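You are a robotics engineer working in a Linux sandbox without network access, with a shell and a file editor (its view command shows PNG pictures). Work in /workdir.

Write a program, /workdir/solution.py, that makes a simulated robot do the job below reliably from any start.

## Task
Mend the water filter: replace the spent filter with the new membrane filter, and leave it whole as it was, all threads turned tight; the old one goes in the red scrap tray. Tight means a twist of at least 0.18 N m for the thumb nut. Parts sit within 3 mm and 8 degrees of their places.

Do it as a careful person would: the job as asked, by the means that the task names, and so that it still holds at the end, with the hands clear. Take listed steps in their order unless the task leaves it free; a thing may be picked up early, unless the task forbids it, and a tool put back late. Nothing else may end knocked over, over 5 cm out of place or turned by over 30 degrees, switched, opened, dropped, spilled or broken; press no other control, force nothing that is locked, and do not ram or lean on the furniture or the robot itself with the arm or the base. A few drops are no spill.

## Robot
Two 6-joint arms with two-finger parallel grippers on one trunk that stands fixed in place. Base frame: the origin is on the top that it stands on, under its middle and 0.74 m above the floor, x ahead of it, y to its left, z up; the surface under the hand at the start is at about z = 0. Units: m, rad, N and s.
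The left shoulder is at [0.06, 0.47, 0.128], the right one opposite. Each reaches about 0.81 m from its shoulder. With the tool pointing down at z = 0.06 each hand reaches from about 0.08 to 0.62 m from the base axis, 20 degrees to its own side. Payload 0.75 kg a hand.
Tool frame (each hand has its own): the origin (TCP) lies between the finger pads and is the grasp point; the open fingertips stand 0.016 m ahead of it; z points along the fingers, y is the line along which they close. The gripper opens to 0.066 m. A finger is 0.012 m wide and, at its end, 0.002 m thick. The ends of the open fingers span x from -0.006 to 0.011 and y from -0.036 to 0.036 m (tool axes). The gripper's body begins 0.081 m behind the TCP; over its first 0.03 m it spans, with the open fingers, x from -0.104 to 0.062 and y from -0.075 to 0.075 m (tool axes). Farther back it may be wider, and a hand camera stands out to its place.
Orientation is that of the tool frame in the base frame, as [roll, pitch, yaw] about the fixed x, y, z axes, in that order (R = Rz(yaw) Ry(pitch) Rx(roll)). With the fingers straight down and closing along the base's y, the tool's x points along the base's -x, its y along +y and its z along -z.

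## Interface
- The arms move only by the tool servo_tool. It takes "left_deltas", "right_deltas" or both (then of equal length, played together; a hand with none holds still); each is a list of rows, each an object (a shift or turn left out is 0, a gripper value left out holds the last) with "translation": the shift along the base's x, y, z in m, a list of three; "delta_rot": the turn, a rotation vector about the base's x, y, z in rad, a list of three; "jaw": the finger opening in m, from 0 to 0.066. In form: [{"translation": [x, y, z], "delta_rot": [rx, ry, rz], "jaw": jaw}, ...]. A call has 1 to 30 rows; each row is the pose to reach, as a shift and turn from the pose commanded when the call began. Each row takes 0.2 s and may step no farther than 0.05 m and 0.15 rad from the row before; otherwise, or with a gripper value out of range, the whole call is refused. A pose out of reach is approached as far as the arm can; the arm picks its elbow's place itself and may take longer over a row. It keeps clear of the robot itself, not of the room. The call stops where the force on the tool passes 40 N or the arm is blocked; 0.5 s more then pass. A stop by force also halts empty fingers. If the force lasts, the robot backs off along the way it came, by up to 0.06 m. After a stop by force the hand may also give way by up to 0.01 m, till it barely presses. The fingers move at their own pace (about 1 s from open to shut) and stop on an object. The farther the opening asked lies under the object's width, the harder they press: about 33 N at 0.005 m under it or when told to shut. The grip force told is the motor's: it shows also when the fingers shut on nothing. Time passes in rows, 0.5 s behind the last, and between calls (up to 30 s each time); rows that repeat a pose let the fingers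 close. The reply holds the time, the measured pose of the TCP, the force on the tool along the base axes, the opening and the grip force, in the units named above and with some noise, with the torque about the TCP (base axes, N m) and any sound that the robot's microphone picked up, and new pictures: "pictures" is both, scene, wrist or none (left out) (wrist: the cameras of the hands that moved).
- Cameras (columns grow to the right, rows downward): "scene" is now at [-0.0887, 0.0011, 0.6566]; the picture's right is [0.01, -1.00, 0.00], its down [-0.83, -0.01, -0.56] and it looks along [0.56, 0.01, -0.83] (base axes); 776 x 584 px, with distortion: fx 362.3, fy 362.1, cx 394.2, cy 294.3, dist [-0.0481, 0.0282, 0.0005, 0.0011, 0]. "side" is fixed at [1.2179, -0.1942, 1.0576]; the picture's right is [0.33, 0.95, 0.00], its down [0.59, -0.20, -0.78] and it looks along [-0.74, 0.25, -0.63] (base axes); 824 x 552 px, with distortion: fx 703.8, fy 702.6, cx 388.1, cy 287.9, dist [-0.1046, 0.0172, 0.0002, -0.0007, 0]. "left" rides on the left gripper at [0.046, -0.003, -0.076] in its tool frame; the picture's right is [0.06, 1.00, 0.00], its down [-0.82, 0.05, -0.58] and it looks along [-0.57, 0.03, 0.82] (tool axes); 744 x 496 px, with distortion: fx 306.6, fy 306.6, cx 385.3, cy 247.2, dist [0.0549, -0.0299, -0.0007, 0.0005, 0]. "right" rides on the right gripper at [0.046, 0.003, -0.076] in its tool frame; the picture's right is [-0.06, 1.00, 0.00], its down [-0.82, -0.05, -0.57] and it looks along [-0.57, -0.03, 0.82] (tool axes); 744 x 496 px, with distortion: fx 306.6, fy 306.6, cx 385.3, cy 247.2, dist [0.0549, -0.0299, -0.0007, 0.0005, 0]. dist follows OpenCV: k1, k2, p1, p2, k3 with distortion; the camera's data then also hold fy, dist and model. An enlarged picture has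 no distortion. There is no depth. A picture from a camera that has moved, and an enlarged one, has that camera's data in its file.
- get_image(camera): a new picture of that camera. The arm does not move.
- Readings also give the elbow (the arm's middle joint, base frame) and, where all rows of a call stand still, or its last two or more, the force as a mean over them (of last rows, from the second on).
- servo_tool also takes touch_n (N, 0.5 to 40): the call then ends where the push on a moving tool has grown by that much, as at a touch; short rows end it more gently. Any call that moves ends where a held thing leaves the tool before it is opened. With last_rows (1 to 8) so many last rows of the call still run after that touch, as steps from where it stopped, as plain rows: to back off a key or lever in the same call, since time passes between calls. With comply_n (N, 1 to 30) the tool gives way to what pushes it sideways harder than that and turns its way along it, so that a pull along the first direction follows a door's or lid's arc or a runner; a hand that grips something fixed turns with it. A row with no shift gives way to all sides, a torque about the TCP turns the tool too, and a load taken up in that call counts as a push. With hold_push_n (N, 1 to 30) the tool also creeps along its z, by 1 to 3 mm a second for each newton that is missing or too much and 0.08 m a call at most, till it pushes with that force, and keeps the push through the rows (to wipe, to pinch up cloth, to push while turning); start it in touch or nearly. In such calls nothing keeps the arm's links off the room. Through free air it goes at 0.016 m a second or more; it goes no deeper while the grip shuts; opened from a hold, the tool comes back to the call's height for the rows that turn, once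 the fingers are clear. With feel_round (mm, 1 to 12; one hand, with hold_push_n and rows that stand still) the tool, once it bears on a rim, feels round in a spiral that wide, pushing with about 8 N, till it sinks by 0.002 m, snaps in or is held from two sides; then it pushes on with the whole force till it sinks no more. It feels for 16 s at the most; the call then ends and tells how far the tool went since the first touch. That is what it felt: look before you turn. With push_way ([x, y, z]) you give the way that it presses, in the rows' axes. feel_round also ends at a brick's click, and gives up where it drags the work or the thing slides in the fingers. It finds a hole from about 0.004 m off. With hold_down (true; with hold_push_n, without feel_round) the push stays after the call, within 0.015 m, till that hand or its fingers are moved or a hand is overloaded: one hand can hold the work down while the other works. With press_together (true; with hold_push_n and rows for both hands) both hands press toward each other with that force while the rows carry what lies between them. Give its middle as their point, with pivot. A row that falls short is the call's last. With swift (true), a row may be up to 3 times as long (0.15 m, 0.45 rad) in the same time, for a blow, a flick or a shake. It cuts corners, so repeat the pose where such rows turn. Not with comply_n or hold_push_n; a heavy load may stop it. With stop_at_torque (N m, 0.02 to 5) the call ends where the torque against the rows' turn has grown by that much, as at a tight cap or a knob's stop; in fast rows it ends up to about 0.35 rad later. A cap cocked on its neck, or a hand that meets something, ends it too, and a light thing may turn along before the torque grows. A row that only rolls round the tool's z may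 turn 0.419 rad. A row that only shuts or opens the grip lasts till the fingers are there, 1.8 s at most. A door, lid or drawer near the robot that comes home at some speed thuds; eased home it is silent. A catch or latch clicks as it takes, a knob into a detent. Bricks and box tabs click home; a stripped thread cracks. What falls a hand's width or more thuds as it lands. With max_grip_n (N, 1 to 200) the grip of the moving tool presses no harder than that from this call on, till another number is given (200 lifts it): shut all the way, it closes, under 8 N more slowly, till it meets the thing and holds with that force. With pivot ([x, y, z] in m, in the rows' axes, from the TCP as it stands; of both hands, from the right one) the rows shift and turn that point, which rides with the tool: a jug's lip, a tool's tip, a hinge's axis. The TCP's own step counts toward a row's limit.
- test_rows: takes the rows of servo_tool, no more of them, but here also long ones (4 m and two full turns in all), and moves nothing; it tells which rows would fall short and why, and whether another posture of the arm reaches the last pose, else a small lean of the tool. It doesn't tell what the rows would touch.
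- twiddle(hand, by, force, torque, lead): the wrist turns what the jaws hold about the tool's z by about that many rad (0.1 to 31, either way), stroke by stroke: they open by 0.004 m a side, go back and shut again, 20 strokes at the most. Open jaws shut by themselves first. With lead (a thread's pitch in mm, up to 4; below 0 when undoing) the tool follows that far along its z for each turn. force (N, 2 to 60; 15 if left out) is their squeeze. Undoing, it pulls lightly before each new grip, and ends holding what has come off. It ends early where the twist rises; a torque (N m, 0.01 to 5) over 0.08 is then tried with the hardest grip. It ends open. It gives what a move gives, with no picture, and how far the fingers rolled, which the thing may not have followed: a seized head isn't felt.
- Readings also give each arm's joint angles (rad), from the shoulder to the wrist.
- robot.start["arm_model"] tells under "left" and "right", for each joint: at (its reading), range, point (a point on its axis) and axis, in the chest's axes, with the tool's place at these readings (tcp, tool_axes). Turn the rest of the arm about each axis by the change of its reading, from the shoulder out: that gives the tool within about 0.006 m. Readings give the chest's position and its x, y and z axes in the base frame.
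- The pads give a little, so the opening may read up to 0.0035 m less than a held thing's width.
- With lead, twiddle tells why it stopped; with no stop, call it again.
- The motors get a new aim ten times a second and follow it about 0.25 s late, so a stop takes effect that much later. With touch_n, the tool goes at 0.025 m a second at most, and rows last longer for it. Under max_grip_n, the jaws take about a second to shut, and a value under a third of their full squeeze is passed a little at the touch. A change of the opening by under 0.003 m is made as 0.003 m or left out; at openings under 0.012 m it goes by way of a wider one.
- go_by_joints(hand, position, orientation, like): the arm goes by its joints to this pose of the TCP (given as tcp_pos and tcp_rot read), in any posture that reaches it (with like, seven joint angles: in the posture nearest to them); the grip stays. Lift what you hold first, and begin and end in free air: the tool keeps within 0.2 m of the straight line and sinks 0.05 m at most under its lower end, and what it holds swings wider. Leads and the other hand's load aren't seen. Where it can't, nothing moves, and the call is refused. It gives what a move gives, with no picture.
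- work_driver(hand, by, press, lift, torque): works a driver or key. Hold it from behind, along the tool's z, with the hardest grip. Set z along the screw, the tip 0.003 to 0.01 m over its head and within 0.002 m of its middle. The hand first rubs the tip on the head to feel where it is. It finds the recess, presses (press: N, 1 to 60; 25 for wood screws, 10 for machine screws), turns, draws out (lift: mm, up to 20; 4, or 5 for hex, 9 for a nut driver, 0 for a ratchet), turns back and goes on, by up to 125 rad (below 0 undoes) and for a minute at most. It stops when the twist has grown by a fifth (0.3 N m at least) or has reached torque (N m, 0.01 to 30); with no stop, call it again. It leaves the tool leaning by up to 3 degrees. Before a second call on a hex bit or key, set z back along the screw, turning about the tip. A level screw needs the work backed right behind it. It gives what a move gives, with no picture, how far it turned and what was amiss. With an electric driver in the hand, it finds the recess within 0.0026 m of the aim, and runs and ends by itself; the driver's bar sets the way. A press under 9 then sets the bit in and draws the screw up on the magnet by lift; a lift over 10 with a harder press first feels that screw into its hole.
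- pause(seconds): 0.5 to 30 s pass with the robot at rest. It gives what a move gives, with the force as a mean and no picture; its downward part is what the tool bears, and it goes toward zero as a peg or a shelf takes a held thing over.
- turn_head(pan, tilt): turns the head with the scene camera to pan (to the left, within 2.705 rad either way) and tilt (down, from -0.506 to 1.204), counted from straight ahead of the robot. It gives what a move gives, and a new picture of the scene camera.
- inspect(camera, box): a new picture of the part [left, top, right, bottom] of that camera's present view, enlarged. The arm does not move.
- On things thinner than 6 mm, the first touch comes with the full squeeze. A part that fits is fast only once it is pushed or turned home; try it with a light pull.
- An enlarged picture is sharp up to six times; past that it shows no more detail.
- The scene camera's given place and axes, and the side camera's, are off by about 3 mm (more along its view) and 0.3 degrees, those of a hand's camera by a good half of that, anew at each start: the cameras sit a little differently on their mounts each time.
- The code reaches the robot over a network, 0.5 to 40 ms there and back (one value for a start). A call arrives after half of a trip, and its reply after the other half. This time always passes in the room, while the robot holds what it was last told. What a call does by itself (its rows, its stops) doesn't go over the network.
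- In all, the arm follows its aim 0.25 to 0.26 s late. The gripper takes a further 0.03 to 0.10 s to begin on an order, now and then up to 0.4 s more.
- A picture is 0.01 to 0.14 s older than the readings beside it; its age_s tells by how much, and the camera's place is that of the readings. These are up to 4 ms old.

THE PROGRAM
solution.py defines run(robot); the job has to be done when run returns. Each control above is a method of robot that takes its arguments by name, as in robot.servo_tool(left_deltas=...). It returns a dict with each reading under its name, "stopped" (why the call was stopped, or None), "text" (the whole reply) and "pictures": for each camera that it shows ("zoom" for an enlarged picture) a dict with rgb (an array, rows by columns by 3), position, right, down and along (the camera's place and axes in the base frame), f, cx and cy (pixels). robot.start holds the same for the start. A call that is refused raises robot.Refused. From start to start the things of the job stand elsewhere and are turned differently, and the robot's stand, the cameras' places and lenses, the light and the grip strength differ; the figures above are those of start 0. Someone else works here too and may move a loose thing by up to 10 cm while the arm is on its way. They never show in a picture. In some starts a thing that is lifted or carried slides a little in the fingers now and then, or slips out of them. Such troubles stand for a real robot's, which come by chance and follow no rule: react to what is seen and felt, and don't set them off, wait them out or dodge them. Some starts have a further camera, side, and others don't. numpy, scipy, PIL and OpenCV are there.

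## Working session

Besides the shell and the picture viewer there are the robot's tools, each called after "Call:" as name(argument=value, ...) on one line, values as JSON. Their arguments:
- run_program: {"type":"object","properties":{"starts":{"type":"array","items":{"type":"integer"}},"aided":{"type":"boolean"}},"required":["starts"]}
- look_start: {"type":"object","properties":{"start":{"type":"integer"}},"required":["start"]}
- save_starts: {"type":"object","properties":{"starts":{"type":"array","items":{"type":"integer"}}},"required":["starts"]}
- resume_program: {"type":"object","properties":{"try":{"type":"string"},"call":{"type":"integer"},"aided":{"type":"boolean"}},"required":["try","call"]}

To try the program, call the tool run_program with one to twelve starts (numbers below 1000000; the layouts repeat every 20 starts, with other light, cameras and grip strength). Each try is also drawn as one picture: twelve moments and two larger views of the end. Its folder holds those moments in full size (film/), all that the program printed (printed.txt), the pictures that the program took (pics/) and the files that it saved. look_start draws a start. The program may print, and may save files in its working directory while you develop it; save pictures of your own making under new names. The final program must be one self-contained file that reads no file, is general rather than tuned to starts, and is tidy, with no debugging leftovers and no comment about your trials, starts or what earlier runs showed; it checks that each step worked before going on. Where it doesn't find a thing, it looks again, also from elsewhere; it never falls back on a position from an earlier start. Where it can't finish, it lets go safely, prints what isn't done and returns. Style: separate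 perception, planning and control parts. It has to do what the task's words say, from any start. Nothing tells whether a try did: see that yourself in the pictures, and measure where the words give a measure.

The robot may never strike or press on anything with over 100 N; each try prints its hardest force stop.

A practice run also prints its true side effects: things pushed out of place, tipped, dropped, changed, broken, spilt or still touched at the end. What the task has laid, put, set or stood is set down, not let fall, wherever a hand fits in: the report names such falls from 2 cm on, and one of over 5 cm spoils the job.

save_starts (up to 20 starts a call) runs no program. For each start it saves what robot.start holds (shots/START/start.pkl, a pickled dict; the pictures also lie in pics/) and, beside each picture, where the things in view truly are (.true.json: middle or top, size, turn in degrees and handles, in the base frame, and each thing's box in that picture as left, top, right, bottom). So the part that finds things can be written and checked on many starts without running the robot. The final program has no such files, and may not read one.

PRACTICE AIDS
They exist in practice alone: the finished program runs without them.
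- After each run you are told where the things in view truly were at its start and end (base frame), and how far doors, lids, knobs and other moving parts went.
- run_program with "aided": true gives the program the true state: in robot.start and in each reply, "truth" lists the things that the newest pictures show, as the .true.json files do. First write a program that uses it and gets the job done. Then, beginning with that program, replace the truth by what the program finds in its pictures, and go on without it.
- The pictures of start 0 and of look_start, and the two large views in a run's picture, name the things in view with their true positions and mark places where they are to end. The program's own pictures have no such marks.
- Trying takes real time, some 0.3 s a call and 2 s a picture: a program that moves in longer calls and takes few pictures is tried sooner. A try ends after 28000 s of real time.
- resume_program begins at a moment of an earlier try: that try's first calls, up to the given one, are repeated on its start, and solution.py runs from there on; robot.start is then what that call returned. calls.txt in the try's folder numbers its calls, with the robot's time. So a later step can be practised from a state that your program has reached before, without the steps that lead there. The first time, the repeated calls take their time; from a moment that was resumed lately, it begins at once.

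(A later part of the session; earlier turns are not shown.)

Call:
run_program(starts=[51,61,62,63,65,66,69,70,73,74,76,97], aided=true)

```text
start 51: the program ran to its end; ended at 1094 s after 819 calls; force stops 0; side effects: none; picture: runs/014_start51/film.png
truly, at the start (base frame, m): sediment filter middle [0.27, 0.09, 0.098], turned -90.0 degrees; carbon filter middle [0.27, 0.027, 0.098], turned -90.0 degrees; new membrane filter middle [0.301, -0.22, 0.084], turned -17.0 degrees; polishing filter middle [0.27, -0.099, 0.098], turned -90.0 degrees; clamp bar middle [0.27, -0.005, 0.153], turned -90.0 degrees; thumb nut middle [0.27, 0.145, 0.166], turned -90.0 degrees; pipe link middle [0.27, 0.058, 0.175], turned -90.0 degrees; thumb nut middle [0.27, -0.155, 0.166], turned -90.0 degrees; pipe link middle [0.27, -0.068, 0.175], turned -90.0 degrees; spent filter middle [0.27, -0.036, 0.098], turned -90.0 degrees; filter scrap top [0.26, 0.263, 0.013], turned -90.0 degrees; filter rack middle [0.27, -0.005, 0.093], turned -90.0 degrees; blue kit board middle [0.26, -0.005, 0.012], turned -90.0 degrees; red scrap tray middle [0.26, 0.263, 0.027], turned -90.0 degrees; filter leaflet middle [0.521, 0.328, 0.133], turned -90.0 degrees
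truly, at the end (base frame, m): sediment filter middle [0.27, 0.09, 0.098], turned -90.0 degrees; carbon filter middle [0.27, 0.027, 0.098], turned -90.0 degrees; new membrane filter middle [0.27, -0.036, 0.098], turned -97.0 degrees; polishing filter middle [0.27, -0.099, 0.098], turned -90.0 degrees; clamp bar middle [0.271, -0.004, 0.153], turned -90.0 degrees; thumb nut middle [0.27, 0.145, 0.166], turned -59.0 degrees; pipe link middle [0.27, 0.058, 0.175], turned -90.0 degrees; thumb nut middle [0.269, -0.155, 0.166], turned -180.0 degrees; pipe link middle [0.27, -0.068, 0.175], turned -90.0 degrees; spent filter middle [0.26, 0.263, 0.088], turned -90.0 degrees; filter scrap top [0.26, 0.263, 0.013], turned -90.0 degrees; red scrap tray middle [0.26, 0.263, 0.027], turned -90.0 degrees; filter leaflet middle [0.521, 0.328, 0.133], turned -90.0 degrees
The right thumb nut is tight: 0.33 N m.
While trying to put the left thumb nut on: the left thumb nut is not seen in its place.
The left thumb nut is tight: 0.31 N m.
calls 819 clock 1094.2 real 4944

start 61: the program ran to its end; ended at 1029 s after 752 calls; force stops 0; side effects: none; picture: runs/014_start61/film.png
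truly, at the start (base frame, m): sediment filter middle [0.27, 0.09, 0.098], turned -90.0 degrees; carbon filter middle [0.27, 0.027, 0.098], turned -90.0 degrees; new membrane filter middle [0.26, -0.265, 0.084], turned -90.0 degrees; polishing filter middle [0.27, -0.099, 0.098], turned -90.0 degrees; clamp bar middle [0.27, -0.005, 0.153], turned -90.0 degrees; thumb nut middle [0.27, 0.145, 0.166], turned -90.0 degrees; pipe link middle [0.27, 0.058, 0.175], turned -90.0 degrees; thumb nut middle [0.27, -0.155, 0.166], turned -90.0 degrees; pipe link middle [0.27, -0.068, 0.175], turned -90.0 degrees; spent filter middle [0.27, -0.036, 0.098], turned -90.0 degrees; filter scrap top [0.26, 0.263, 0.013], turned -90.0 degrees; filter rack middle [0.27, -0.005, 0.093], turned -90.0 degrees; red scrap tray middle [0.26, 0.263, 0.027], turned -90.0 degrees; blue kit board middle [0.26, -0.005, 0.012], turned -90.0 degrees; filter leaflet middle [0.535, 0.318, 0.133], turned -91.0 degrees
truly, at the end (base frame, m): sediment filter middle [0.271, 0.09, 0.098], turned -90.0 degrees; carbon filter middle [0.271, 0.027, 0.098], turned -90.0 degrees; new membrane filter middle [0.271, -0.037, 0.098], turned -90.0 degrees; polishing filter middle [0.271, -0.099, 0.098], turned -90.0 degrees; clamp bar middle [0.27, -0.006, 0.153], turned -90.0 degrees; thumb nut middle [0.271, 0.145, 0.166], turned -75.0 degrees; pipe link middle [0.271, 0.058, 0.175], turned -91.0 degrees; thumb nut middle [0.27, -0.155, 0.166], turned 164.0 degrees; pipe link middle [0.271, -0.068, 0.175], turned -90.0 degrees; spent filter middle [0.259, 0.265, 0.088], turned -90.0 degrees; filter scrap top [0.26, 0.263, 0.013], turned -90.0 degrees; red scrap tray middle [0.26, 0.263, 0.027], turned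 -90.0 degrees; filter leaflet middle [0.535, 0.318, 0.133], turned -91.0 degrees
The right thumb nut is tight: 0.35 N m.
The left thumb nut is tight: 0.36 N m.
While trying to push the right pipe link on: the right pipe link is not seen in its place.
calls 752 clock 1029.5 real 4651

start 62: the program ran to its end; ended at 1015 s after 734 calls; force stops 0; side effects: none; picture: runs/014_start62/film.png
truly, at the start (base frame, m): sediment filter middle [0.32, 0.09, 0.098], turned -90.0 degrees; carbon filter middle [0.32, 0.027, 0.098], turned -90.0 degrees; new membrane filter middle [0.31, -0.265, 0.084], turned -90.0 degrees; polishing filter middle [0.32, -0.099, 0.098], turned -90.0 degrees; clamp bar middle [0.32, -0.005, 0.153], turned -90.0 degrees; thumb nut middle [0.32, 0.145, 0.166], turned -90.0 degrees; pipe link middle [0.32, 0.058, 0.175], turned -90.0 degrees; thumb nut middle [0.32, -0.155, 0.166], turned -90.0 degrees; pipe link middle [0.32, -0.068, 0.175], turned -90.0 degrees; spent filter middle [0.32, -0.036, 0.098], turned -90.0 degrees; filter scrap top [0.31, 0.263, 0.013], turned -90.0 degrees; filter rack middle [0.32, -0.005, 0.093], turned -90.0 degrees; blue kit board middle [0.31, -0.005, 0.012], turned -90.0 degrees; red scrap tray middle [0.31, 0.263, 0.027], turned -90.0 degrees; filter leaflet middle [0.565, 0.325, 0.133], turned -90.0 degrees
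truly, at the end (base frame, m): sediment filter middle [0.321, 0.089, 0.098], turned -90.0 degrees; carbon filter middle [0.321, 0.026, 0.098], turned -90.0 degrees; new membrane filter middle [0.32, -0.037, 0.098], turned -91.0 degrees; polishing filter middle [0.32, -0.1, 0.098], turned -90.0 degrees; clamp bar middle [0.32, -0.006, 0.153], turned -90.0 degrees; thumb nut middle [0.321, 0.145, 0.166], turned -58.0 degrees; pipe link middle [0.321, 0.058, 0.175], turned -90.0 degrees; thumb nut middle [0.32, -0.155, 0.166], turned 178.0 degrees; pipe link middle [0.32, -0.068, 0.175], turned -89.0 degrees; spent filter middle [0.313, 0.266, 0.088], turned -90.0 degrees; filter scrap top [0.311, 0.263, 0.013], turned -90.0 degrees; red scrap tray middle [0.311, 0.263, 0.027], turned -90.0 degrees; filter leaflet middle [0.565, 0.325, 0.133], turned -90.0 degrees
The right thumb nut is tight: 0.32 N m.
The left thumb nut is tight: 0.33 N m.
calls 734 clock 1015.1 real 4578

start 63: the program ran to its end; ended at 982 s after 708 calls; force stops 0; side effects: none; picture: runs/014_start63/film.png
truly, at the start (base frame, m): sediment filter middle [0.32, 0.09, 0.098], turned -90.0 degrees; carbon filter middle [0.32, 0.027, 0.098], turned -90.0 degrees; new membrane filter middle [0.31, -0.265, 0.084], turned -90.0 degrees; polishing filter middle [0.32, -0.099, 0.098], turned -90.0 degrees; clamp bar middle [0.32, -0.005, 0.153], turned -90.0 degrees; thumb nut middle [0.32, 0.145, 0.166], turned -90.0 degrees; pipe link middle [0.32, 0.058, 0.175], turned -90.0 degrees; thumb nut middle [0.32, -0.155, 0.166], turned -90.0 degrees; pipe link middle [0.32, -0.068, 0.175], turned -90.0 degrees; spent filter middle [0.32, -0.036, 0.098], turned -90.0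 degrees; filter scrap top [0.31, 0.263, 0.013], turned -90.0 degrees; filter rack middle [0.32, -0.005, 0.093], turned -90.0 degrees; red scrap tray middle [0.31, 0.263, 0.027], turned -90.0 degrees; blue kit board middle [0.31, -0.005, 0.012], turned -90.0 degrees; filter leaflet middle [0.576, 0.331, 0.133], turned -92.0 degrees
truly, at the end (base frame, m): sediment filter middle [0.322, 0.089, 0.098], turned -91.0 degrees; carbon filter middle [0.321, 0.026, 0.098], turned -91.0 degrees; new membrane filter middle [0.32, -0.038, 0.098], turned -91.0 degrees; polishing filter middle [0.32, -0.1, 0.098], turned -91.0 degrees; clamp bar middle [0.321, -0.006, 0.153], turned -90.0 degrees; thumb nut middle [0.323, 0.144, 0.166], turned -61.0 degrees; pipe link middle [0.322, 0.058, 0.175], turned -91.0 degrees; thumb nut middle [0.319, -0.155, 0.166], turned 163.0 degrees; pipe link middle [0.32, -0.068, 0.175], turned -90.0 degrees; spent filter middle [0.309, 0.268, 0.088], turned -91.0 degrees; filter scrap top [0.31, 0.263, 0.013], turned -90.0 degrees; red scrap tray middle [0.31, 0.263, 0.027], turned -90.0 degrees; filter leaflet middle [0.576, 0.331, 0.133], turned -92.0 degrees
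The right thumb nut is tight: 0.33 N m.
The left thumb nut is tight: 0.34 N m.
calls 708 clock 982.0 real 4496

start 65: the program ran to its end; ended at 1218 s after 865 calls; force stops 5, the hardest at 45 N; side effects: none; picture: runs/014_start65/film.png
truly, at the start (base frame, m): sediment filter middle [0.32, 0.09, 0.098], turned -90.0 degrees; carbon filter middle [0.32, 0.027, 0.098], turned -90.0 degrees; new membrane filter middle [0.31, -0.265, 0.084], turned -90.0 degrees; polishing filter middle [0.32, -0.099, 0.098], turned -90.0 degrees; clamp bar middle [0.32, -0.005, 0.153], turned -90.0 degrees; thumb nut middle [0.32, 0.145, 0.166], turned -90.0 degrees; pipe link middle [0.32, 0.058, 0.175], turned -90.0 degrees; thumb nut middle [0.32, -0.155, 0.166], turned -90.0 degrees; pipe link middle [0.32, -0.068, 0.175], turned -90.0 degrees; spent filter middle [0.32, -0.036, 0.098], turned -90.0 degrees; filter scrap top [0.31, 0.263, 0.013], turned -90.0 degrees; filter rack middle [0.32, -0.005, 0.093], turned -90.0 degrees; blue kit board middle [0.31, -0.005, 0.012], turned -90.0 degrees; red scrap tray middle [0.31, 0.263, 0.027], turned -90.0 degrees; filter leaflet middle [0.574, 0.324, 0.133], turned -92.0 degrees
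truly, at the end (base frame, m): sediment filter middle [0.321, 0.089, 0.098], turned -90.0 degrees; carbon filter middle [0.32, 0.026, 0.098], turned -90.0 degrees; new membrane filter middle [0.32, -0.037, 0.098], turned -90.0 degrees; polishing filter middle [0.32, -0.1, 0.098], turned -90.0 degrees; clamp bar middle [0.32, -0.006, 0.153], turned -90.0 degrees; thumb nut middle [0.321, 0.145, 0.166], turned -74.0 degrees; pipe link middle [0.321, 0.058, 0.175], turned -90.0 degrees; thumb nut middle [0.32, -0.155, 0.166], turned -179.0 degrees; pipe link middle [0.262, -0.283, 0.022], turned -92.0 degrees; spent filter middle [0.311, 0.263, 0.088], turned -92.0 degrees; filter scrap top [0.31, 0.263, 0.013], turned -90.0 degrees; red scrap tray middle [0.31, 0.263, 0.027], turned -90.0 degrees; filter leaflet middle [0.574, 0.324, 0.133], turned -92.0 degrees
While trying to put the clamp bar back: the clamp bar has swung in the fingers.
While trying to put the clamp bar back: the right arm was stopped in row 5 (right hand): the held thing left the tool; the commanded pose is now the measured one.
While trying to put the clamp bar back: the right arm was stopped in row 6 (right hand): the held thing left the tool; the commanded pose is now the measured one.
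The right thumb nut is tight: 0.34 N m.
The left thumb nut is tight: 0.33 N m.
While trying to push the right pipe link on: the right pipe link is not seen in its place.
While trying to push the right pipe link on: the right arm was stopped in row 5 (right hand): the force on the tool passed its limit at 43 N (the readings are from after the stop); the commanded pose is now the measured one.
While trying to push the right pipe link on: the right arm was stopped in row 5 (right hand): the force on the tool passed its limit at 45 N (the readings are from after the stop); the commanded pose is now the measured one.
While trying to push the right pipe link on: the right arm was stopped in row 5 (right hand): the force on the tool passed its limit at 42 N (the readings are from after the stop); the commanded pose is now the measured one.
While trying to push the right pipe link on: the right arm was stopped in row 5 (right hand): the force on the tool passed its limit at 43 N (the readings are from after the stop); the commanded pose is now the measured one.
While trying to push the right pipe link on: the right arm was stopped in row 5 (right hand): the force on the tool passed its limit at 44 N (the readings are from after the stop); the commanded pose is now the measured one.
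FAILED 14 push the right pipe link on
calls 865 clock 1217.8 real 5583

start 66: the program ran to its end; ended at 1169 s after 872 calls; force stops 0; side effects: none; picture: runs/014_start66/film.png
truly, at the start (base frame, m): sediment filter middle [0.32, 0.09, 0.098], turned -90.0 degrees; carbon filter middle [0.32, 0.027, 0.098], turned -90.0 degrees; new membrane filter middle [0.31, -0.265, 0.084], turned -90.0 degrees; polishing filter middle [0.32, -0.099, 0.098], turned -90.0 degrees; clamp bar middle [0.32, -0.005, 0.153], turned -90.0 degrees; thumb nut middle [0.32, 0.145, 0.166], turned -90.0 degrees; pipe link middle [0.32, 0.058, 0.175], turned -90.0 degrees; thumb nut middle [0.32, -0.155, 0.166], turned -90.0 degrees; pipe link middle [0.32, -0.068, 0.175], turned -90.0 degrees; spent filter middle [0.32, -0.036, 0.098], turned -90.0 degrees; filter scrap top [0.31, 0.263, 0.013], turned -90.0 degrees; filter rack middle [0.32, -0.005, 0.093], turned -90.0 degrees; red scrap tray middle [0.31, 0.263, 0.027], turned -90.0 degrees; blue kit board middle [0.31, -0.005, 0.012], turned -90.0 degrees; filter leaflet middle [0.575, 0.345, 0.133], turned -93.0 degrees
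truly, at the end (base frame, m): sediment filter middle [0.317, 0.092, 0.098], turned -89.0 degrees; carbon filter middle [0.318, 0.029, 0.098], turned -89.0 degrees; new membrane filter middle [0.318, -0.035, 0.098], turned -88.0 degrees; polishing filter middle [0.319, -0.097, 0.098], turned -89.0 degrees; clamp bar middle [0.319, -0.004, 0.153], turned -89.0 degrees; thumb nut middle [0.316, 0.147, 0.166], turned -74.0 degrees; pipe link middle [0.317, 0.06, 0.175], turned -89.0 degrees; thumb nut middle [0.32, -0.153, 0.166], turned -174.0 degrees; pipe link middle [0.319, -0.066, 0.175], turned -89.0 degrees; spent filter middle [0.312, 0.262, 0.088], turned -92.0 degrees; filter scrap top [0.31, 0.263, 0.013], turned -90.0 degrees; red scrap tray middle [0.31, 0.263, 0.027], turned -90.0 degrees; filter leaflet middle [0.575, 0.345, 0.133], turned -93.0 degrees
While trying to lift the clamp bar off: the right arm was stopped in row 6 (right hand): the held thing left the tool; the commanded pose is now the measured one.
While trying to put the clamp bar back: the right arm was stopped in row 6 (right hand): the held thing left the tool; the commanded pose is now the measured one.
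While trying to put the clamp bar back: the clamp bar does not go home.
The right thumb nut is tight: 0.33 N m.
The left thumb nut is tight: 0.37 N m.
calls 872 clock 1169.2 real 5232

start 69: the program ran to its end; ended at 794 s after 406 calls; force stops 0; side effects: none; picture: runs/014_start69/film.png
truly, at the start (base frame, m): sediment filter middle [0.32, 0.09, 0.098], turned -90.0 degrees; carbon filter middle [0.32, 0.027, 0.098], turned -90.0 degrees; new membrane filter middle [0.31, -0.265, 0.084], turned -90.0 degrees; polishing filter middle [0.32, -0.099, 0.098], turned -90.0 degrees; clamp bar middle [0.32, -0.005, 0.153], turned -90.0 degrees; thumb nut middle [0.32, 0.145, 0.166], turned -90.0 degrees; pipe link middle [0.32, 0.058, 0.175], turned -90.0 degrees; thumb nut middle [0.32, -0.155, 0.166], turned -90.0 degrees; pipe link middle [0.32, -0.068, 0.175], turned -90.0 degrees; spent filter middle [0.32, -0.036, 0.098], turned -90.0 degrees; filter scrap top [0.31, 0.263, 0.013], turned -90.0 degrees; filter rack middle [0.32, -0.005, 0.093], turned -90.0 degrees; blue kit board middle [0.31, -0.005, 0.012], turned -90.0 degrees; red scrap tray middle [0.31, 0.263, 0.027], turned -90.0 degrees; filter leaflet middle [0.574, 0.324, 0.133], turned -89.0 degrees
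truly, at the end (base frame, m): sediment filter middle [0.319, 0.09, 0.098], turned -90.0 degrees; carbon filter middle [0.319, 0.027, 0.098], turned -90.0 degrees; new membrane filter middle [0.31, -0.265, 0.084], turned -90.0 degrees; polishing filter middle [0.319, -0.1, 0.098], turned -90.0 degrees; clamp bar middle [0.199, -0.036, 0.014], turned -90.0 degrees; thumb nut middle [0.347, 0.408, 0.009], turned -45.0 degrees; pipe link middle [0.106, 0.195, 0.017], turned -90.0 degrees; thumb nut middle [0.349, -0.413, 0.009], turned -139.0 degrees; pipe link middle [0.19, -0.266, 0.026], turned -90.0 degrees; spent filter middle [0.189, 0.173, 0.084], turned -32.0 degrees; filter scrap top [0.31, 0.263, 0.013], turned -90.0 degrees; red scrap tray middle [0.31, 0.263, 0.027], turned -90.0 degrees; filter leaflet middle [0.574, 0.324, 0.133], turned -89.0 degrees
While trying to pull the left pipe link off: the left pipe link is not seen in its place.
While trying to pull the left pipe link off: the left pipe link is not seen in its place.
While trying to pull the left pipe link off: the left pipe link is not seen in its place.
While trying to pull the left pipe link off: the left pipe link is not seen in its place.
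While trying to put the spent filter in the scrap tray: the scrap tray is not seen in its place.
While trying to put the spent filter in the scrap tray: the scrap tray is not seen in its place.
While trying to put the spent filter in the scrap tray: the spent filter is not seen in its place.
While trying to put the spent filter in the scrap tray: the spent filter is nowhere to be seen.
While trying to put the spent filter in the scrap tray: the spent filter is not seen in its place.
While trying to put the spent filter in the scrap tray: the spent filter is not seen in its place.
FAILED 6 put the spent filter in the scrap tray
calls 406 clock 793.5 real 3029

start 70: the program ran to its end; ended at 1086 s after 795 calls; force stops 0; side effects: none; picture: runs/014_start70/film.png
truly, at the start (base frame, m): sediment filter middle [0.32, 0.09, 0.098], turned -90.0 degrees; carbon filter middle [0.32, 0.027, 0.098], turned -90.0 degrees; new membrane filter middle [0.31, -0.265, 0.084], turned -90.0 degrees; polishing filter middle [0.32, -0.099, 0.098], turned -90.0 degrees; clamp bar middle [0.32, -0.005, 0.153], turned -90.0 degrees; thumb nut middle [0.32, 0.145, 0.166], turned -90.0 degrees; pipe link middle [0.32, 0.058, 0.175], turned -90.0 degrees; thumb nut middle [0.32, -0.155, 0.166], turned -90.0 degrees; pipe link middle [0.32, -0.068, 0.175], turned -90.0 degrees; spent filter middle [0.32, -0.036, 0.098], turned -90.0 degrees; filter scrap top [0.31, 0.263, 0.013], turned -90.0 degrees; filter rack middle [0.32, -0.005, 0.093], turned -90.0 degrees; blue kit board middle [0.31, -0.005, 0.012], turned -90.0 degrees; red scrap tray middle [0.31, 0.263, 0.027], turned -90.0 degrees; filter leaflet middle [0.572, 0.347, 0.133], turned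 -89.0 degrees
truly, at the end (base frame, m): sediment filter middle [0.32, 0.089, 0.098], turned -90.0 degrees; carbon filter middle [0.32, 0.026, 0.098], turned -90.0 degrees; new membrane filter middle [0.319, -0.037, 0.098], turned -89.0 degrees; polishing filter middle [0.32, -0.1, 0.098], turned -90.0 degrees; clamp bar middle [0.321, -0.005, 0.153], turned -90.0 degrees; thumb nut middle [0.321, 0.145, 0.166], turned -59.0 degrees; pipe link middle [0.32, 0.058, 0.175], turned -89.0 degrees; thumb nut middle [0.32, -0.155, 0.166], turned 176.0 degrees; pipe link middle [0.32, -0.068, 0.175], turned -88.0 degrees; spent filter middle [0.309, 0.266, 0.088], turned -91.0 degrees; filter scrap top [0.31, 0.263, 0.013], turned -90.0 degrees; red scrap tray middle [0.31, 0.263, 0.027], turned -90.0 degrees; filter leaflet middle [0.572, 0.347, 0.133], turned -89.0 degrees
The right thumb nut is tight: 0.32 N m.
While trying to put the left thumb nut on: the left thumb nut does not go in.
While trying to screw the left thumb nut tight: the left thumb nut is not seen in its place.
The left thumb nut is tight: 0.32 N m.
While trying to push the right pipe link on: the right pipe link is not seen in its place.
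calls 795 clock 1085.9 real 5035

start 73: the program ran to its end; ended at 1029 s after 763 calls; force stops 0; side effects: none; picture: runs/014_start73/film.png
truly, at the start (base frame, m): sediment filter middle [0.27, 0.09, 0.098], turned -90.0 degrees; carbon filter middle [0.27, 0.027, 0.098], turned -90.0 degrees; new membrane filter middle [0.26, -0.265, 0.084], turned -90.0 degrees; polishing filter middle [0.27, -0.099, 0.098], turned -90.0 degrees; clamp bar middle [0.27, -0.005, 0.153], turned -90.0 degrees; thumb nut middle [0.27, 0.145, 0.166], turned -90.0 degrees; pipe link middle [0.27, 0.058, 0.175], turned -90.0 degrees; thumb nut middle [0.27, -0.155, 0.166], turned -90.0 degrees; pipe link middle [0.27, -0.068, 0.175], turned -90.0 degrees; spent filter middle [0.27, -0.036, 0.098], turned -90.0 degrees; filter scrap top [0.26, 0.263, 0.013], turned -90.0 degrees; filter rack middle [0.27, -0.005, 0.093], turned -90.0 degrees; red scrap tray middle [0.26, 0.263, 0.027], turned -90.0 degrees; blue kit board middle [0.26, -0.005, 0.012], turned -90.0 degrees; filter leaflet middle [0.525, 0.335, 0.133], turned -87.0 degrees
truly, at the end (base frame, m): sediment filter middle [0.272, 0.089, 0.098], turned -91.0 degrees; carbon filter middle [0.271, 0.026, 0.098], turned -91.0 degrees; new membrane filter middle [0.27, -0.038, 0.098], turned -90.0 degrees; polishing filter middle [0.27, -0.1, 0.098], turned -91.0 degrees; clamp bar middle [0.272, -0.006, 0.153], turned -91.0 degrees; thumb nut middle [0.273, 0.145, 0.166], turned -65.0 degrees; pipe link middle [0.272, 0.058, 0.175], turned -91.0 degrees; thumb nut middle [0.269, -0.155, 0.166], turned -172.0 degrees; pipe link middle [0.27, -0.068, 0.175], turned -90.0 degrees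; spent filter middle [0.261, 0.266, 0.088], turned -91.0 degrees; filter scrap top [0.261, 0.263, 0.013], turned -90.0 degrees; red scrap tray middle [0.261, 0.263, 0.027], turned -90.0 degrees; filter leaflet middle [0.525, 0.335, 0.133], turned -87.0 degrees
The right thumb nut is tight: 0.34 N m.
The left thumb nut is tight: 0.39 N m.
calls 763 clock 1028.5 real 4845

start 74: the program ran to its end; ended at 982 s after 709 calls; force stops 0; side effects: none; picture: runs/014_start74/film.png
truly, at the start (base frame, m): sediment filter middle [0.32, 0.09, 0.098], turned -90.0 degrees; carbon filter middle [0.32, 0.027, 0.098], turned -90.0 degrees; new membrane filter middle [0.31, -0.265, 0.084], turned -90.0 degrees; polishing filter middle [0.32, -0.099, 0.098], turned -90.0 degrees; clamp bar middle [0.32, -0.005, 0.153], turned -90.0 degrees; thumb nut middle [0.32, 0.145, 0.166], turned -90.0 degrees; pipe link middle [0.32, 0.058, 0.175], turned -90.0 degrees; thumb nut middle [0.32, -0.155, 0.166], turned -90.0 degrees; pipe link middle [0.32, -0.068, 0.175], turned -90.0 degrees; spent filter middle [0.32, -0.036, 0.098], turned -90.0 degrees; filter scrap top [0.31, 0.263, 0.013], turned -90.0 degrees; filter rack middle [0.32, -0.005, 0.093], turned -90.0 degrees; red scrap tray middle [0.31, 0.263, 0.027], turned -90.0 degrees; blue kit board middle [0.31, -0.005, 0.012], turned -90.0 degrees; filter leaflet middle [0.578, 0.325, 0.133], turned -93.0 degrees
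truly, at the end (base frame, m): sediment filter middle [0.321, 0.09, 0.098], turned -90.0 degrees; carbon filter middle [0.321, 0.027, 0.098], turned -90.0 degrees; new membrane filter middle [0.32, -0.035, 0.098], turned -89.0 degrees; polishing filter middle [0.321, -0.099, 0.098], turned -90.0 degrees; clamp bar middle [0.321, -0.005, 0.153], turned -90.0 degrees; thumb nut middle [0.321, 0.146, 0.166], turned -59.0 degrees; pipe link middle [0.321, 0.059, 0.175], turned -90.0 degrees; thumb nut middle [0.321, -0.154, 0.166], turned 177.0 degrees; pipe link middle [0.321, -0.067, 0.175], turned -89.0 degrees; spent filter middle [0.31, 0.266, 0.088], turned -90.0 degrees; filter scrap top [0.311, 0.263, 0.013], turned -90.0 degrees; red scrap tray middle [0.311, 0.263, 0.027], turned -90.0 degrees; filter leaflet middle [0.578, 0.325, 0.133], turned -93.0 degrees
The right thumb nut is tight: 0.41 N m.
The left thumb nut is tight: 0.33 N m.
calls 709 clock 982.4 real 4409

start 76: the program ran to its end; ended at 1020 s after 734 calls; force stops 0; side effects: none; picture: runs/014_start76/film.png
truly, at the start (base frame, m): sediment filter middle [0.32, 0.09, 0.098], turned -90.0 degrees; carbon filter middle [0.32, 0.027, 0.098], turned -90.0 degrees; new membrane filter middle [0.348, -0.227, 0.084], turned -24.0 degrees; polishing filter middle [0.32, -0.099, 0.098], turned -90.0 degrees; clamp bar middle [0.32, -0.005, 0.153], turned -90.0 degrees; thumb nut middle [0.32, 0.145, 0.166], turned -90.0 degrees; pipe link middle [0.32, 0.058, 0.175], turned -90.0 degrees; thumb nut middle [0.32, -0.155, 0.166], turned -90.0 degrees; pipe link middle [0.32, -0.068, 0.175], turned -90.0 degrees; spent filter middle [0.32, -0.036, 0.098], turned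 -90.0 degrees; filter scrap top [0.31, 0.263, 0.013], turned -90.0 degrees; filter rack middle [0.32, -0.005, 0.093], turned -90.0 degrees; blue kit board middle [0.31, -0.005, 0.012], turned -90.0 degrees; red scrap tray middle [0.31, 0.263, 0.027], turned -90.0 degrees; filter leaflet middle [0.581, 0.331, 0.133], turned -90.0 degrees
truly, at the end (base frame, m): sediment filter middle [0.32, 0.09, 0.098], turned -90.0 degrees; carbon filter middle [0.32, 0.027, 0.098], turned -90.0 degrees; new membrane filter middle [0.32, -0.036, 0.098], turned -91.0 degrees; polishing filter middle [0.32, -0.099, 0.098], turned -90.0 degrees; clamp bar middle [0.321, -0.004, 0.153], turned -90.0 degrees; thumb nut middle [0.32, 0.146, 0.166], turned -58.0 degrees; pipe link middle [0.32, 0.059, 0.175], turned -90.0 degrees; thumb nut middle [0.32, -0.154, 0.166], turned -155.0 degrees; pipe link middle [0.32, -0.067, 0.175], turned -89.0 degrees; spent filter middle [0.31, 0.264, 0.088], turned -92.0 degrees; filter scrap top [0.31, 0.263, 0.013], turned -90.0 degrees; red scrap tray middle [0.31, 0.263, 0.027], turned -90.0 degrees; filter leaflet middle [0.581, 0.331, 0.133], turned -90.0 degrees
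The right thumb nut is tight: 0.26 N m.
The left thumb nut is tight: 0.32 N m.
calls 734 clock 1020.0 real 4621

start 97: the program ran to its end; ended at 1056 s after 766 calls; force stops 0; side effects: none; picture: runs/014_start97/film.png
truly, at the start (base frame, m): sediment filter middle [0.32, 0.09, 0.098], turned -90.0 degrees; carbon filter middle [0.32, 0.027, 0.098], turned -90.0 degrees; new membrane filter middle [0.354, -0.233, 0.084], turned 38.0 degrees; polishing filter middle [0.32, -0.099, 0.098], turned -90.0 degrees; clamp bar middle [0.32, -0.005, 0.153], turned -90.0 degrees; thumb nut middle [0.32, 0.145, 0.166], turned -90.0 degrees; pipe link middle [0.32, 0.058, 0.175], turned -90.0 degrees; thumb nut middle [0.32, -0.155, 0.166], turned -90.0 degrees; pipe link middle [0.32, -0.068, 0.175], turned -90.0 degrees; spent filter middle [0.32, -0.036, 0.098], turned -90.0 degrees; filter scrap top [0.31, 0.263, 0.013], turned -90.0 degrees; filter rack middle [0.32, -0.005, 0.093], turned -90.0 degrees; blue kit board middle [0.31, -0.005, 0.012], turned -90.0 degrees; red scrap tray middle [0.31, 0.263, 0.027], turned -90.0 degrees; filter leaflet middle [0.58, 0.315, 0.133], turned -89.0 degrees
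truly, at the end (base frame, m): sediment filter middle [0.32, 0.09, 0.098], turned -90.0 degrees; carbon filter middle [0.32, 0.027, 0.098], turned -90.0 degrees; new membrane filter middle [0.319, -0.036, 0.098], turned -91.0 degrees; polishing filter middle [0.32, -0.099, 0.098], turned -90.0 degrees; clamp bar middle [0.321, -0.005, 0.153], turned -90.0 degrees; thumb nut middle [0.32, 0.145, 0.166], turned -59.0 degrees; pipe link middle [0.32, 0.058, 0.175], turned -90.0 degrees; thumb nut middle [0.32, -0.155, 0.166], turned -157.0 degrees; pipe link middle [0.32, -0.068, 0.175], turned -89.0 degrees; spent filter middle [0.311, 0.267, 0.088], turned -91.0 degrees; filter scrap top [0.31, 0.263, 0.013], turned -90.0 degrees; red scrap tray middle [0.31, 0.263, 0.027], turned -90.0 degrees; filter leaflet middle [0.58, 0.315, 0.133], turned -89.0 degrees
The right thumb nut is tight: 0.34 N m.
The left thumb nut is tight: 0.33 N m.
calls 766 clock 1056.3 real 4738
```

```bash
cd /workdir; awk '/===== 0/{f=1} /===== 3/{f=0} f' runs/014_start69/trace.txt | grep -v " move \| settle " | cut -c1-200 | head -70; awk '/===== 6/{f=1} f' runs/014_start69/trace.txt | grep -v " move \| settle " | cut -c1-240 | head -60; cat relook.py
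```

```text
#0 t0 ===== 0 look the kit over
#2 t0 l look False 0.00/0 corr [0.0 0.0 0.0][0.0 0.0 0.0] |
#4 t3 r look True 0.85/691 corr [-4.1 -4.4 1.2][1.0 2.6 -4.0] |
#6 t9 l go [-0.2 260.0 285.6] miss [0.2 0.0 0.4][-0.0 0.1 0.1] q [ 0.7  -0.07  1.45 -0.    1.75 -0.87] lean 0
#7 t9 l look False 0.00/0 corr [0.0 0.0 0.0][0.0 0.0 0.0] |
#8 t16 l go [-75.4 376.1 299.2] miss [-0.9 0.1 0.8][-0.0 -0.0 0.1] q [ 0.51 -0.47  1.78  0.    1.83  0.5 ] lean 0
#9 t16 l look False 0.00/0 corr [0.0 0.0 0.0][0.0 0.0 0.0] |
#10 t23 r go [0.2 -260.2 285.8] miss [-0.2 0.2 0.2][0.0 0.2 0.2] q [ 0.7  -0.07  1.46 -0.05  1.74 -0.96] lean 0
#11 t23 r look True 0.88/772 corr [1.0 -0.8 0.1][-0.0 -0.0 -0.0] |
#12 t28 r go [-76.3 -363.7 300.4] miss [0.2 -0.1 -0.4][0.1 -0.2 -0.1] q [ 0.53 -0.45  1.76 -0.05  1.83  0.44] lean 0
#13 t28 r look True 0.90/326 corr [1.7 -0.3 0.3][0.0 -0.0 0.0] |
#15 t28    find False lost scrap tray:-
#16 t32 l go [-50.9 261.8 221.0] miss [0.9 -1.8 -1.0][-0.1 -0.2 -0.2] q [ 0.81 -0.2   1.82  0.    1.53  0.81] lean 0
#17 t32 l look False 0.00/0 corr [0.0 0.0 0.0][0.0 0.0 0.0] |
#17 t32    find False lost scrap tray err[-0.0 -7.8 -0.5] z9.0 tilt 0.0/0 yaw 0.0/0
#18 t40 l go [-9.2 300.5 220.3] miss [-0.9 -0.5 -0.3][0.0 0.1 0.0] q [ 0.62 -0.19  1.8  -0.    1.52 -0.95] lean 0
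#19 t40 l look False 0.00/0 corr [0.0 0.0 0.0][0.0 0.0 0.0] |
#19 t40    find False lost scrap tray err[-0.0 -7.8 -0.5] z9.0 tilt 0.0/0 yaw 0.0/0
#21 t53 l go [-11.2 220.7 219.3] miss [1.2 -0.7 0.7][-0.0 -0.3 0.0] q [ 0.8  -0.02  1.62  0.    1.54  2.37] lean 0
#22 t53 l look False 0.00/0 corr [0.0 0.0 0.0][0.0 0.0 0.0] |
#22 t53    find False lost scrap tray err[-0.0 -7.8 -0.5] z9.0 tilt 0.0/0 yaw 0.0/0
#23 t60 l go [-76.1 376.2 299.9] miss [-0.2 -0.2 0.1][-0.2 0.0 -0.1] q [ 0.51 -0.47  1.78 -0.    1.83  0.51] lean 0
#24 t60    find True loose scrap tray:-
#26 t60    find True loose new filter:-
#26 t60    label +-0 new filter:-
#27 t67 checkpoint 1
#27 t67 ===== 1 pull the right pipe link off
#28 t73 r go [-0.0 -61.0 230.5] miss [0.0 0.5 -0.5][0.0 -0.1 0.1] q [ 1.03  0.47  0.9  -0.05  1.77 -0.63] lean 0
#29 t73 r look True 0.98/784 corr [0.0 0.8 0.1][-0.0 -0.1 0.0] | right pipe link err[0.3 0.1 -0.1] z157.9 tilt 0.0/0 yaw -0.0/0 1.00/143;
#31 t74 r look True 0.95/788 corr [-0.1 0.2 0.1][0.0 0.1 -0.1] | right pipe link err[0.3 0.3 -0.0] z158.0 tilt 0.0/0 yaw 0.0/0 0.93/148;
#34 t78 r grip (0,) moved [-0.2 0.2 0.0][0.1 0.0 -0.0] w 0.0118
#35 t79      !! servo_tool None pop
#36 t80 r push 3.0 moved [-0.4 -0.6 3.8][0.3 -0.2 0.0] [-0.2 -60.4 198.0] F [0.9, 2.5, -5.6] w 0.0118
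#39 t83 r look True 0.98/399 corr [-0.1 0.4 0.0][0.0 -0.0 0.0] | right pipe link err[0.7 0.3 0.1] z202.1 tilt 0.2/0 yaw -0.0/0 0.70/68; hold [-0.1 -0.1 0.1][0.1 -0.5 0.1]
#40 t89 r go [-129.5 -257.5 81.7] miss [-0.8 0.0 0.0][0.1 -0.0 0.1] q [ 1.05 -0.23  2.33 -0.06  1.04 -0.61] lean 0
#41 t89 r look True 0.97/206 corr [-0.3 0.3 -0.4][-0.0 -0.1 0.1] | right pipe link err[-0.4 -0.8 -0.5] z53.5 tilt 0.3/0 yaw 0.1/0 1.00/116; hold [-0.1 -0.2 0.1][0.3 -0.6 -0.0]
#43 t91 r look True 1.00/147 corr [0.2 0.3 0.3][-0.0 -0.0 0.0] | right pipe link err[-0.4 -0.7 -0.5] z14.5 tilt 0.1/0 yaw 0.0/0 1.00/116; hold [-0.1 -0.2 0.1][0.4 -0.6 -0.0]
#44 t92 r push -3.0 moved [0.0 -0.1 -0.8][0.1 -0.0 -0.0] [-129.7 -258.2 41.4] F [-0.5, 1.6, 5.8] w 0.0118
#45 t93 r push -3.0 moved [-0.2 0.0 -1.3][0.0 -0.0 -0.0] [-129.8 -258.2 40.2] F [-0.2, 1.1, 5.0] w 0.0118
#46 t94 r push -3.0 moved [0.1 -0.0 -1.5][-0.0 -0.0 -0.0] [-129.7 -258.2 38.6] F [0.0, 0.5, 5.8] w 0.0118
#47 t95 r push -3.0 moved [-0.2 -0.0 -1.1][-0.1 0.1 -0.0] [-129.9 -258.2 37.6] F [-0.8, -0.5, 5.2] w 0.0118
#48 t96 r push -3.0 moved [-0.1 -0.5 -0.9][-0.2 0.1 -0.0] [-130.0 -258.7 36.7] F [0.9, -2.0, 6.5] w 0.0118
#49 t98 r push -3.0 moved [0.0 -0.0 -0.2][0.0 -0.0 -0.0] [-130.0 -258.7 36.5] F [1.3, 0.5, 13.6] w 0.0118
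#50 t99 r push -4.5 moved [-0.0 0.0 0.0][0.0 -0.0 -0.0] [-130.0 -258.7 36.5] F [3.0, -0.2, 16.1] w 0.0118
#52 t100 r grip (0.031,) moved [-0.2 -0.0 0.1][0.0 0.0 0.0] w 0.0307
#54 t102 r look True 0.99/420 corr [0.0 -0.1 -0.2][0.1 0.0 -0.1] | right pipe link err[0.2 -0.4 0.0] z9.0 tilt 0.0/0 yaw -0.1/0 1.00/143;
#55 t103 checkpoint 2
#55 t103 ===== 2 pull the left pipe link off
#56 t108 r go [-76.6 -364.8 299.4] miss [0.2 0.4 0.6][-0.1 0.3 -0.1] q [ 0.54 -0.47  1.78 -0.05  1.82  0.45] lean 0
#57 t114 l go [-0.5 60.2 228.3] miss [0.5 0.3 1.7][-0.3 -0.2 0.1] q [ 1.02  0.5   0.85 -0.    1.8  -0.55] lean 0
#58 t114 l look False 0.03/24 corr [0.0 0.0 0.0][0.0 0.0 0.0] | left pipe link err[0.3 0.6 0.0] z158.0 tilt 0.0/0 yaw -0.0/0 0.06/9;
#59 t114 l look False 0.03/24 corr [0.0 0.0 0.0][0.0 0.0 0.0] | left pipe link err[0.3 0.6 0.0] z158.0 tilt 0.0/0 yaw -0.0/0 0.06/9;
#59 t114 PRINT While trying to pull the left pipe link off: the left pipe link is not seen in its place.
#61 t125 l go [-76.0 375.2 302.0] miss [-0.4 0.4 -2.0][-0.0 0.2 0.0] q [ 0.51 -0.47  1.77 -0.    1.84  0.51] lean 0
#64 t125    find True fitted left pipe link:-
#64 t125    recovered
#65 t138 l go [-0.1 60.6 230.0] miss [-0.2 -0.1 -0.0][-0.1 -0.2 -0.1] q [ 1.02  0.5   0.84  0.    1.8  -0.55] lean 0
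#66 t138 l look False 0.04/33 corr [0.0 0.0 0.0][0.0 0.0 0.0] | left pipe link err[0.2 -0.2 -0.1] z157.9 tilt 0.0/0 yaw -0.1/0 0.07/10;
#67 t138 l look False 0.03/26 corr [0.0 0.0 0.0][0.0 0.0 0.0] | left pipe link err[0.1 -0.2 -0.1] z157.9 tilt 0.0/0 yaw -0.1/0 0.06/8;
#67 t138 PRINT While trying to pull the left pipe link off: the left pipe link is not seen in its place.
#69 t149 l go [-76.0 376.3 300.0] miss [-0.4 0.2 0.0][0.1 -0.0 0.0] q [ 0.51 -0.47  1.78  0.    1.83  0.5 ] lean 0
#72 t149    find True fitted left pipe link:-
#72 t149    recovered
#73 t161 l go [-1.3 60.6 231.7] miss [1.0 -0.1 -1.7][0.2 0.3 -0.2] q [ 1.02  0.49  0.85 -0.    1.79 -0.55] lean 0
#74 t161 l look False 0.03/27 corr [0.0 0.0 0.0][0.0 0.0 0.0] | left pipe link err[0.1 -0.2 -0.0] z158.0 tilt 0.0/0 yaw -0.1/0 0.06/9;
#75 t161 l look False 0.04/29 corr [0.0 0.0 0.0][0.0 0.0 0.0] | left pipe link err[0.1 -0.2 -0.0] z158.0 tilt 0.0/0 yaw -0.1/0 0.07/11;
#75 t161 PRINT While trying to pull the left pipe link off: the left pipe link is not seen in its place.
#77 t171 l go [-77.3 377.3 301.2] miss [0.9 -0.9 -1.2][0.1 0.0 -0.1] q [ 0.5  -0.48  1.78  0.    1.84  0.51] lean 0
#80 t171    find True fitted left pipe link:-
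#80 t171    recovered
#309 t549 ===== 6 put the spent filter in the scrap tray
#310 t554 r go [-75.1 -363.9 299.7] miss [0.3 0.2 0.3][0.0 0.1 0.2] q [ 0.54 -0.46  1.77 -0.05  1.83  0.45] lean 0
#311 t559 l go [-0.3 -30.9 214.2] miss [0.3 -0.7 1.2][-0.1 -0.1 0.3] q [ 1.1   0.65  0.67 -0.03  1.59  0.03] lean 15
#312 t559 l look True 0.56/455 corr [1.2 0.3 -0.0][-0.1 -0.1 0.1] | spent filter err[-0.1 0.2 -0.5] z23.0 tilt 0.1/0 yaw -0.1/0 0.42/56;
#314 t562 l look True 0.58/493 corr [0.2 0.0 0.0][0.0 -0.0 0.0] | spent filter err[-0.0 0.2 -0.5] z23.0 tilt 0.1/0 yaw -0.1/0 0.41/58;
#319 t568 l grip (0,) moved [-0.5 -0.1 2.0][-0.2 0.2 0.0] w 0.0152
#321 t571 l push 3.0 moved [0.3 0.1 8.6][-1.0 -0.6 0.0] [0.3 -32.6 189.1] F [10.4, -21.6, 2.1] w 0.0152
#323 t573 l push 3.0 moved [-0.7 0.3 6.4][-0.7 -0.3 -0.0] [-0.5 -32.3 201.4] F [5.2, -10.1, -3.4] w 0.0152
#325 t575 l look True 0.51/315 corr [0.3 0.0 0.0][-0.0 -0.0 0.0] | spent filter err[-0.3 -0.3 0.1] z62.6 tilt 0.8/0 yaw 0.1/0 0.43/58; hold [0.7 0.0 -0.5][-0.0 0.3 -0.0]
#326 t582 l go [-8.6 269.8 204.7] miss [-0.2 -2.0 1.7][-0.4 -0.1 0.1] q [ 0.62 -0.26  1.94  0.1   1.24 -0.46] lean 15
#327 t582 l look False 0.25/135 corr [0.0 0.0 0.0][0.0 0.0 0.0] | scrap tray err[0.0 -0.4 -0.5] z9.0 tilt 0.0/0 yaw 0.4/0 0.20/19; spent filter err[0.1 -0.4 -1.0] z56.5 tilt 0.1/0 yaw 0.1/0 0.59/78; hold [0.4 0.1 -0.6][-0.0 -0.0 0.0]
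#328 t582 l look False 0.26/140 corr [0.0 0.0 0.0][0.0 0.0 0.0] | scrap tray err[0.3 -0.6 -0.5] z9.0 tilt 0.0/0 yaw 0.5/0 0.16/16; spent filter err[0.1 -0.3 -0.9] z56.6 tilt 0.1/0 yaw 0.1/0 0.57/76; hold [0.3 0.1 -0.7][-0.1 -0.1 0.0]
#328 t582 PRINT While trying to put the spent filter in the scrap tray: the scrap tray is not seen in its place.
#330 t586 l grip (0,) moved [-0.4 0.5 0.2][-0.0 0.1 0.1] w 0.0152
#332 t591 l go [-74.4 376.9 299.7] miss [-0.5 -0.7 0.3][-0.3 -0.0 -0.1] q [ 0.5  -0.45  1.76 -0.02  1.86  0.48] lean 0
#335 t591    find True loose scrap tray:-
#335 t591    recovered
#336 t596 l go [-8.2 267.1 203.8] miss [0.7 0.5 2.2][0.1 -0.3 -0.2] q [ 0.8  -0.22  1.91 -0.2   1.3   0.83] lean 14
#337 t596 l look False 0.23/110 corr [0.0 0.0 0.0][0.0 0.0 0.0] | scrap tray err[0.7 -0.5 -0.5] z9.0 tilt 0.0/0 yaw -0.0/0 0.00/0; spent filter err[-0.3 -0.6 -1.4] z56.1 tilt 0.4/0 yaw 60.2/60 0.57/76; hold [0.2 0.1 -1.0][-0.1 -0.0 0.0]
#338 t596 l look False 0.30/141 corr [0.0 0.0 0.0][0.0 0.0 0.0] | scrap tray err[0.7 -0.6 -0.5] z9.0 tilt 0.0/0 yaw -0.1/0 0.00/0; spent filter err[-0.3 -0.6 -0.2] z56.3 tilt 0.5/0 yaw 60.2/60 0.59/78; hold [0.2 0.1 -1.2][-0.1 -0.0 0.0]
#338 t596 PRINT While trying to put the spent filter in the scrap tray: the scrap tray is not seen in its place.
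#340 t600 l grip (0,) moved [-0.2 0.2 -1.0][0.1 0.1 0.0] w 0.0152
#342 t603 l go [-73.7 377.0 298.7] miss [-1.6 -0.3 1.3][-0.1 -0.0 -0.2] q [ 0.49 -0.45  1.76 -0.02  1.85  0.48] lean 0
#345 t603    find True loose scrap tray:-
#346 t609 l go [-128.3 181.8 201.6] miss [0.4 -0.7 -0.0][0.2 -0.6 -0.1] q [ 1.3  -0.17  1.87 -0.26  1.39  1.33] lean 14
#347 t609 l look False 0.06/31 corr [0.0 0.0 0.0][0.0 0.0 0.0] | spent filter err[0.4 1.8 -1.6] z53.9 tilt 0.6/0 yaw 59.9/60 0.39/52; hold [0.2 0.1 -1.1][-0.1 -0.0 0.0]
#349 t612 l look False 0.08/40 corr [0.0 0.0 0.0][0.0 0.0 0.0] | spent filter err[0.5 1.3 3.0] z12.5 tilt 0.4/0 yaw 59.8/58 0.17/22; hold [0.2 0.1 -1.1][-0.1 -0.0 0.0]
#350 t615 l push -3.0 moved [0.0 -0.2 -0.1][-0.0 -0.1 -0.0] [-128.6 181.2 160.0] F [-0.2, 0.2, 7.7] w 0.0152
#351 t616 l push -4.5 moved [-0.2 -0.1 -0.0][-0.0 0.1 0.0] [-128.8 181.1 160.0] F [0.1, 3.6, 8.3] w 0.0152
#353 t619 l grip (0.032,) moved [0.2 0.1 -0.1][-0.1 0.2 0.1] w 0.0322
#355 t621 l look False 0.09/69 corr [0.0 0.0 0.0][0.0 0.0 0.0] | spent filter err[-0.9 1.9 -0.5] z9.0 tilt 0.0/0 yaw 59.8/58 0.22/27;
#355 t621    recovered
#356 t626 l go [-129.7 177.8 201.5] miss [-0.0 0.4 -0.5][0.0 0.1 0.1] q [ 1.16 -0.1   1.77 -0.02  1.49  0.1 ] lean 0
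#357 t626 l look False 0.17/145 corr [0.0 0.0 0.0][0.0 0.0 0.0] | spent filter err[-0.7 2.2 -0.5] z9.0 tilt 0.0/0 yaw 59.8/58 0.27/35;
#358 t626 l look False 0.15/134 corr [0.0 0.0 0.0][0.0 0.0 0.0] | spent filter err[-0.8 2.5 -0.5] z9.0 tilt 0.0/0 yaw 59.8/58 0.29/38;
#358 t626 PRINT While trying to put the spent filter in the scrap tray: the spent filter is not seen in its place.
#360 t634 l go [-76.1 376.9 300.9] miss [0.7 -0.2 -0.9][-0.0 0.1 -0.1] q [ 0.5  -0.46  1.76 -0.02  1.86  0.48] lean 0
#363 t634    find False lost spent filter:-
#364 t641 l go [-171.6 180.5 219.9] miss [0.7 0.4 0.1][-0.1 -0.1 -0.3] q [ 1.28 -0.16  1.77 -0.01  1.55  1.27] lean 0
#365 t641 l look False 0.00/0 corr [0.0 0.0 0.0][0.0 0.0 0.0] |
#365 t641    find False lost spent filter err[-0.8 2.5 -0.5] z9.0 tilt 0.0/0 yaw 59.8/58
#366 t650 l go [-130.2 221.7 219.5] miss [-0.7 -0.8 0.5][-0.1 0.2 0.2] q [ 1.1  -0.23  1.85 -0.02  1.55 -0.48] lean 0
#367 t650 l look False 0.00/0 corr [0.0 0.0 0.0][0.0 0.0 0.0] |
#367 t650    find False lost spent filter err[-0.8 2.5 -0.5] z9.0 tilt 0.0/0 yaw 59.8/58
#369 t665 l go [-131.9 141.6 219.0] miss [0.9 -0.7 1.0][-0.3 -0.1 0.2] q [ 1.21  0.01  1.59 -0.02  1.57  2.76] lean 0
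#370 t665 l look False 0.00/0 corr [0.0 0.0 0.0][0.0 0.0 0.0] |
#370 t665    find False lost spent filter err[-0.8 2.5 -0.5] z9.0 tilt 0.0/0 yaw 59.8/58
#371 t675 l go [-74.0 376.1 299.9] miss [-1.5 0.6 0.1][0.1 0.0 -0.3] q [ 0.49 -0.45  1.76 -0.02  1.85  0.48] lean 0
#372 t675    find False lost spent filter:-
#372 t675 PRINT While trying to put the spent filter in the scrap tray: the spent filter is nowhere to be seen.
#375 t675    find False lost spent filter:-
#376 t685 l go [-172.0 182.1 219.3] miss [1.2 -1.1 0.7][0.2 0.1 -0.1] q [ 1.29 -0.17  1.78 -0.02  1.54  1.27] lean 0
#377 t685 l look False 0.00/0 corr [0.0 0.0 0.0][0.0 0.0 0.0] |
#377 t685    find False lost spent filter err[-0.8 2.5 -0.5] z9.0 tilt 0.0/0 yaw 59.8/58
#378 t695 l go [-131.8 222.3 220.4] miss [0.9 -1.3 -0.4][-0.1 0.0 0.0] q [ 1.11 -0.24  1.85 -0.02  1.55 -0.48] lean 0
#379 t695 l look False 0.00/0 corr [0.0 0.0 0.0][0.0 0.0 0.0] |
#379 t695    find False lost spent filter err[-0.8 2.5 -0.5] z9.0 tilt 0.0/0 yaw 59.8/58
#381 t709 l go [-131.7 141.2 218.1] miss [0.8 -0.2 1.9][-0.4 -0.2 0.4] q [ 1.21  0.01  1.59 -0.02  1.57  2.76] lean 0
#382 t709 l look False 0.00/0 corr [0.0 0.0 0.0][0.0 0.0 0.0] |
#382 t709    find False lost spent filter err[-0.8 2.5 -0.5] z9.0 tilt 0.0/0 yaw 59.8/58
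"""relook.py RUN N [N...]: redo the logged looks with the present code and draw them"""
import sys,os,pickle,glob
import numpy as np
from PIL import Image
np.set_printoptions(precision=2,suppress=True,linewidth=200)
src=''.join(open(f'/workdir/{os.environ.get("SRC","src")}/{f}.py').read() for f in 'a_geom b_kit c_vision d_scene e_arm f_plan g_hand h_job z_dev'.split())
exec(compile(src,'src','exec'))
D={}; exec(open('/workdir/dev.py').read(),D); loadlog,pic,tile=D['loadlog'],D['pic'],D['tile']
D.update({k:v for k,v in globals().items() if k in('Outline','cast','apply','inverse')}); draw=D['draw']
class Fake:
    Refused=Exception
    def __init__(s,L):
        s.start=dict(L[0][4]); s.start['pictures']={c:pic(L[0][4],c) for c in L[0][4]['pictures']}
def looks(run):
    out={}
    with open(sorted(glob.glob(f'/workdir/runs/{run}*/looks.pkl'))[0],'rb') as f:
        while True:
            try: l=pickle.load(f); out[l[0]]=l
            except EOFError: return out
def setup(run):
    L=loadlog(run); number=run.split('start')[1].split('_')[0]
    F=Fake(L)
    if 'arm_model' not in F.start or F.start['clock']>0.5: F.start=pickle.load(open(f'/workdir/ck/{number}.start','rb'))
    return {l[0]:l for l in L},looks(run),F
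def prepare(ctx,n):
    L,K,F=ctx; _,side,names,st=K[n]; job=Job(F); restore(job,st); h=job.hands[side]
    return job,h,View(pic(L[n][4])),[p for p in job.scene.parts if p.name in names]
if __name__=='__main__':
    ctx=setup(sys.argv[1]); ims=[]
    for n in map(int,sys.argv[2:]):
        job,h,view,parts=prepare(ctx,n); pre=h.arm.pose
        ok=h.locate(view,parts); print(n,ok,fpose(difference(h.arm.pose,pre)),[(b.name,)+agreement(h.outlines,[b]) for b in job.scene.bodies() if agreement(h.outlines,[b])[1]])
        ims.append(draw(view,job.scene.bodies()+[h.fingers],scale=1))
    tile(ims,min(2,len(ims)),'/workdir/v/relook.png')
```

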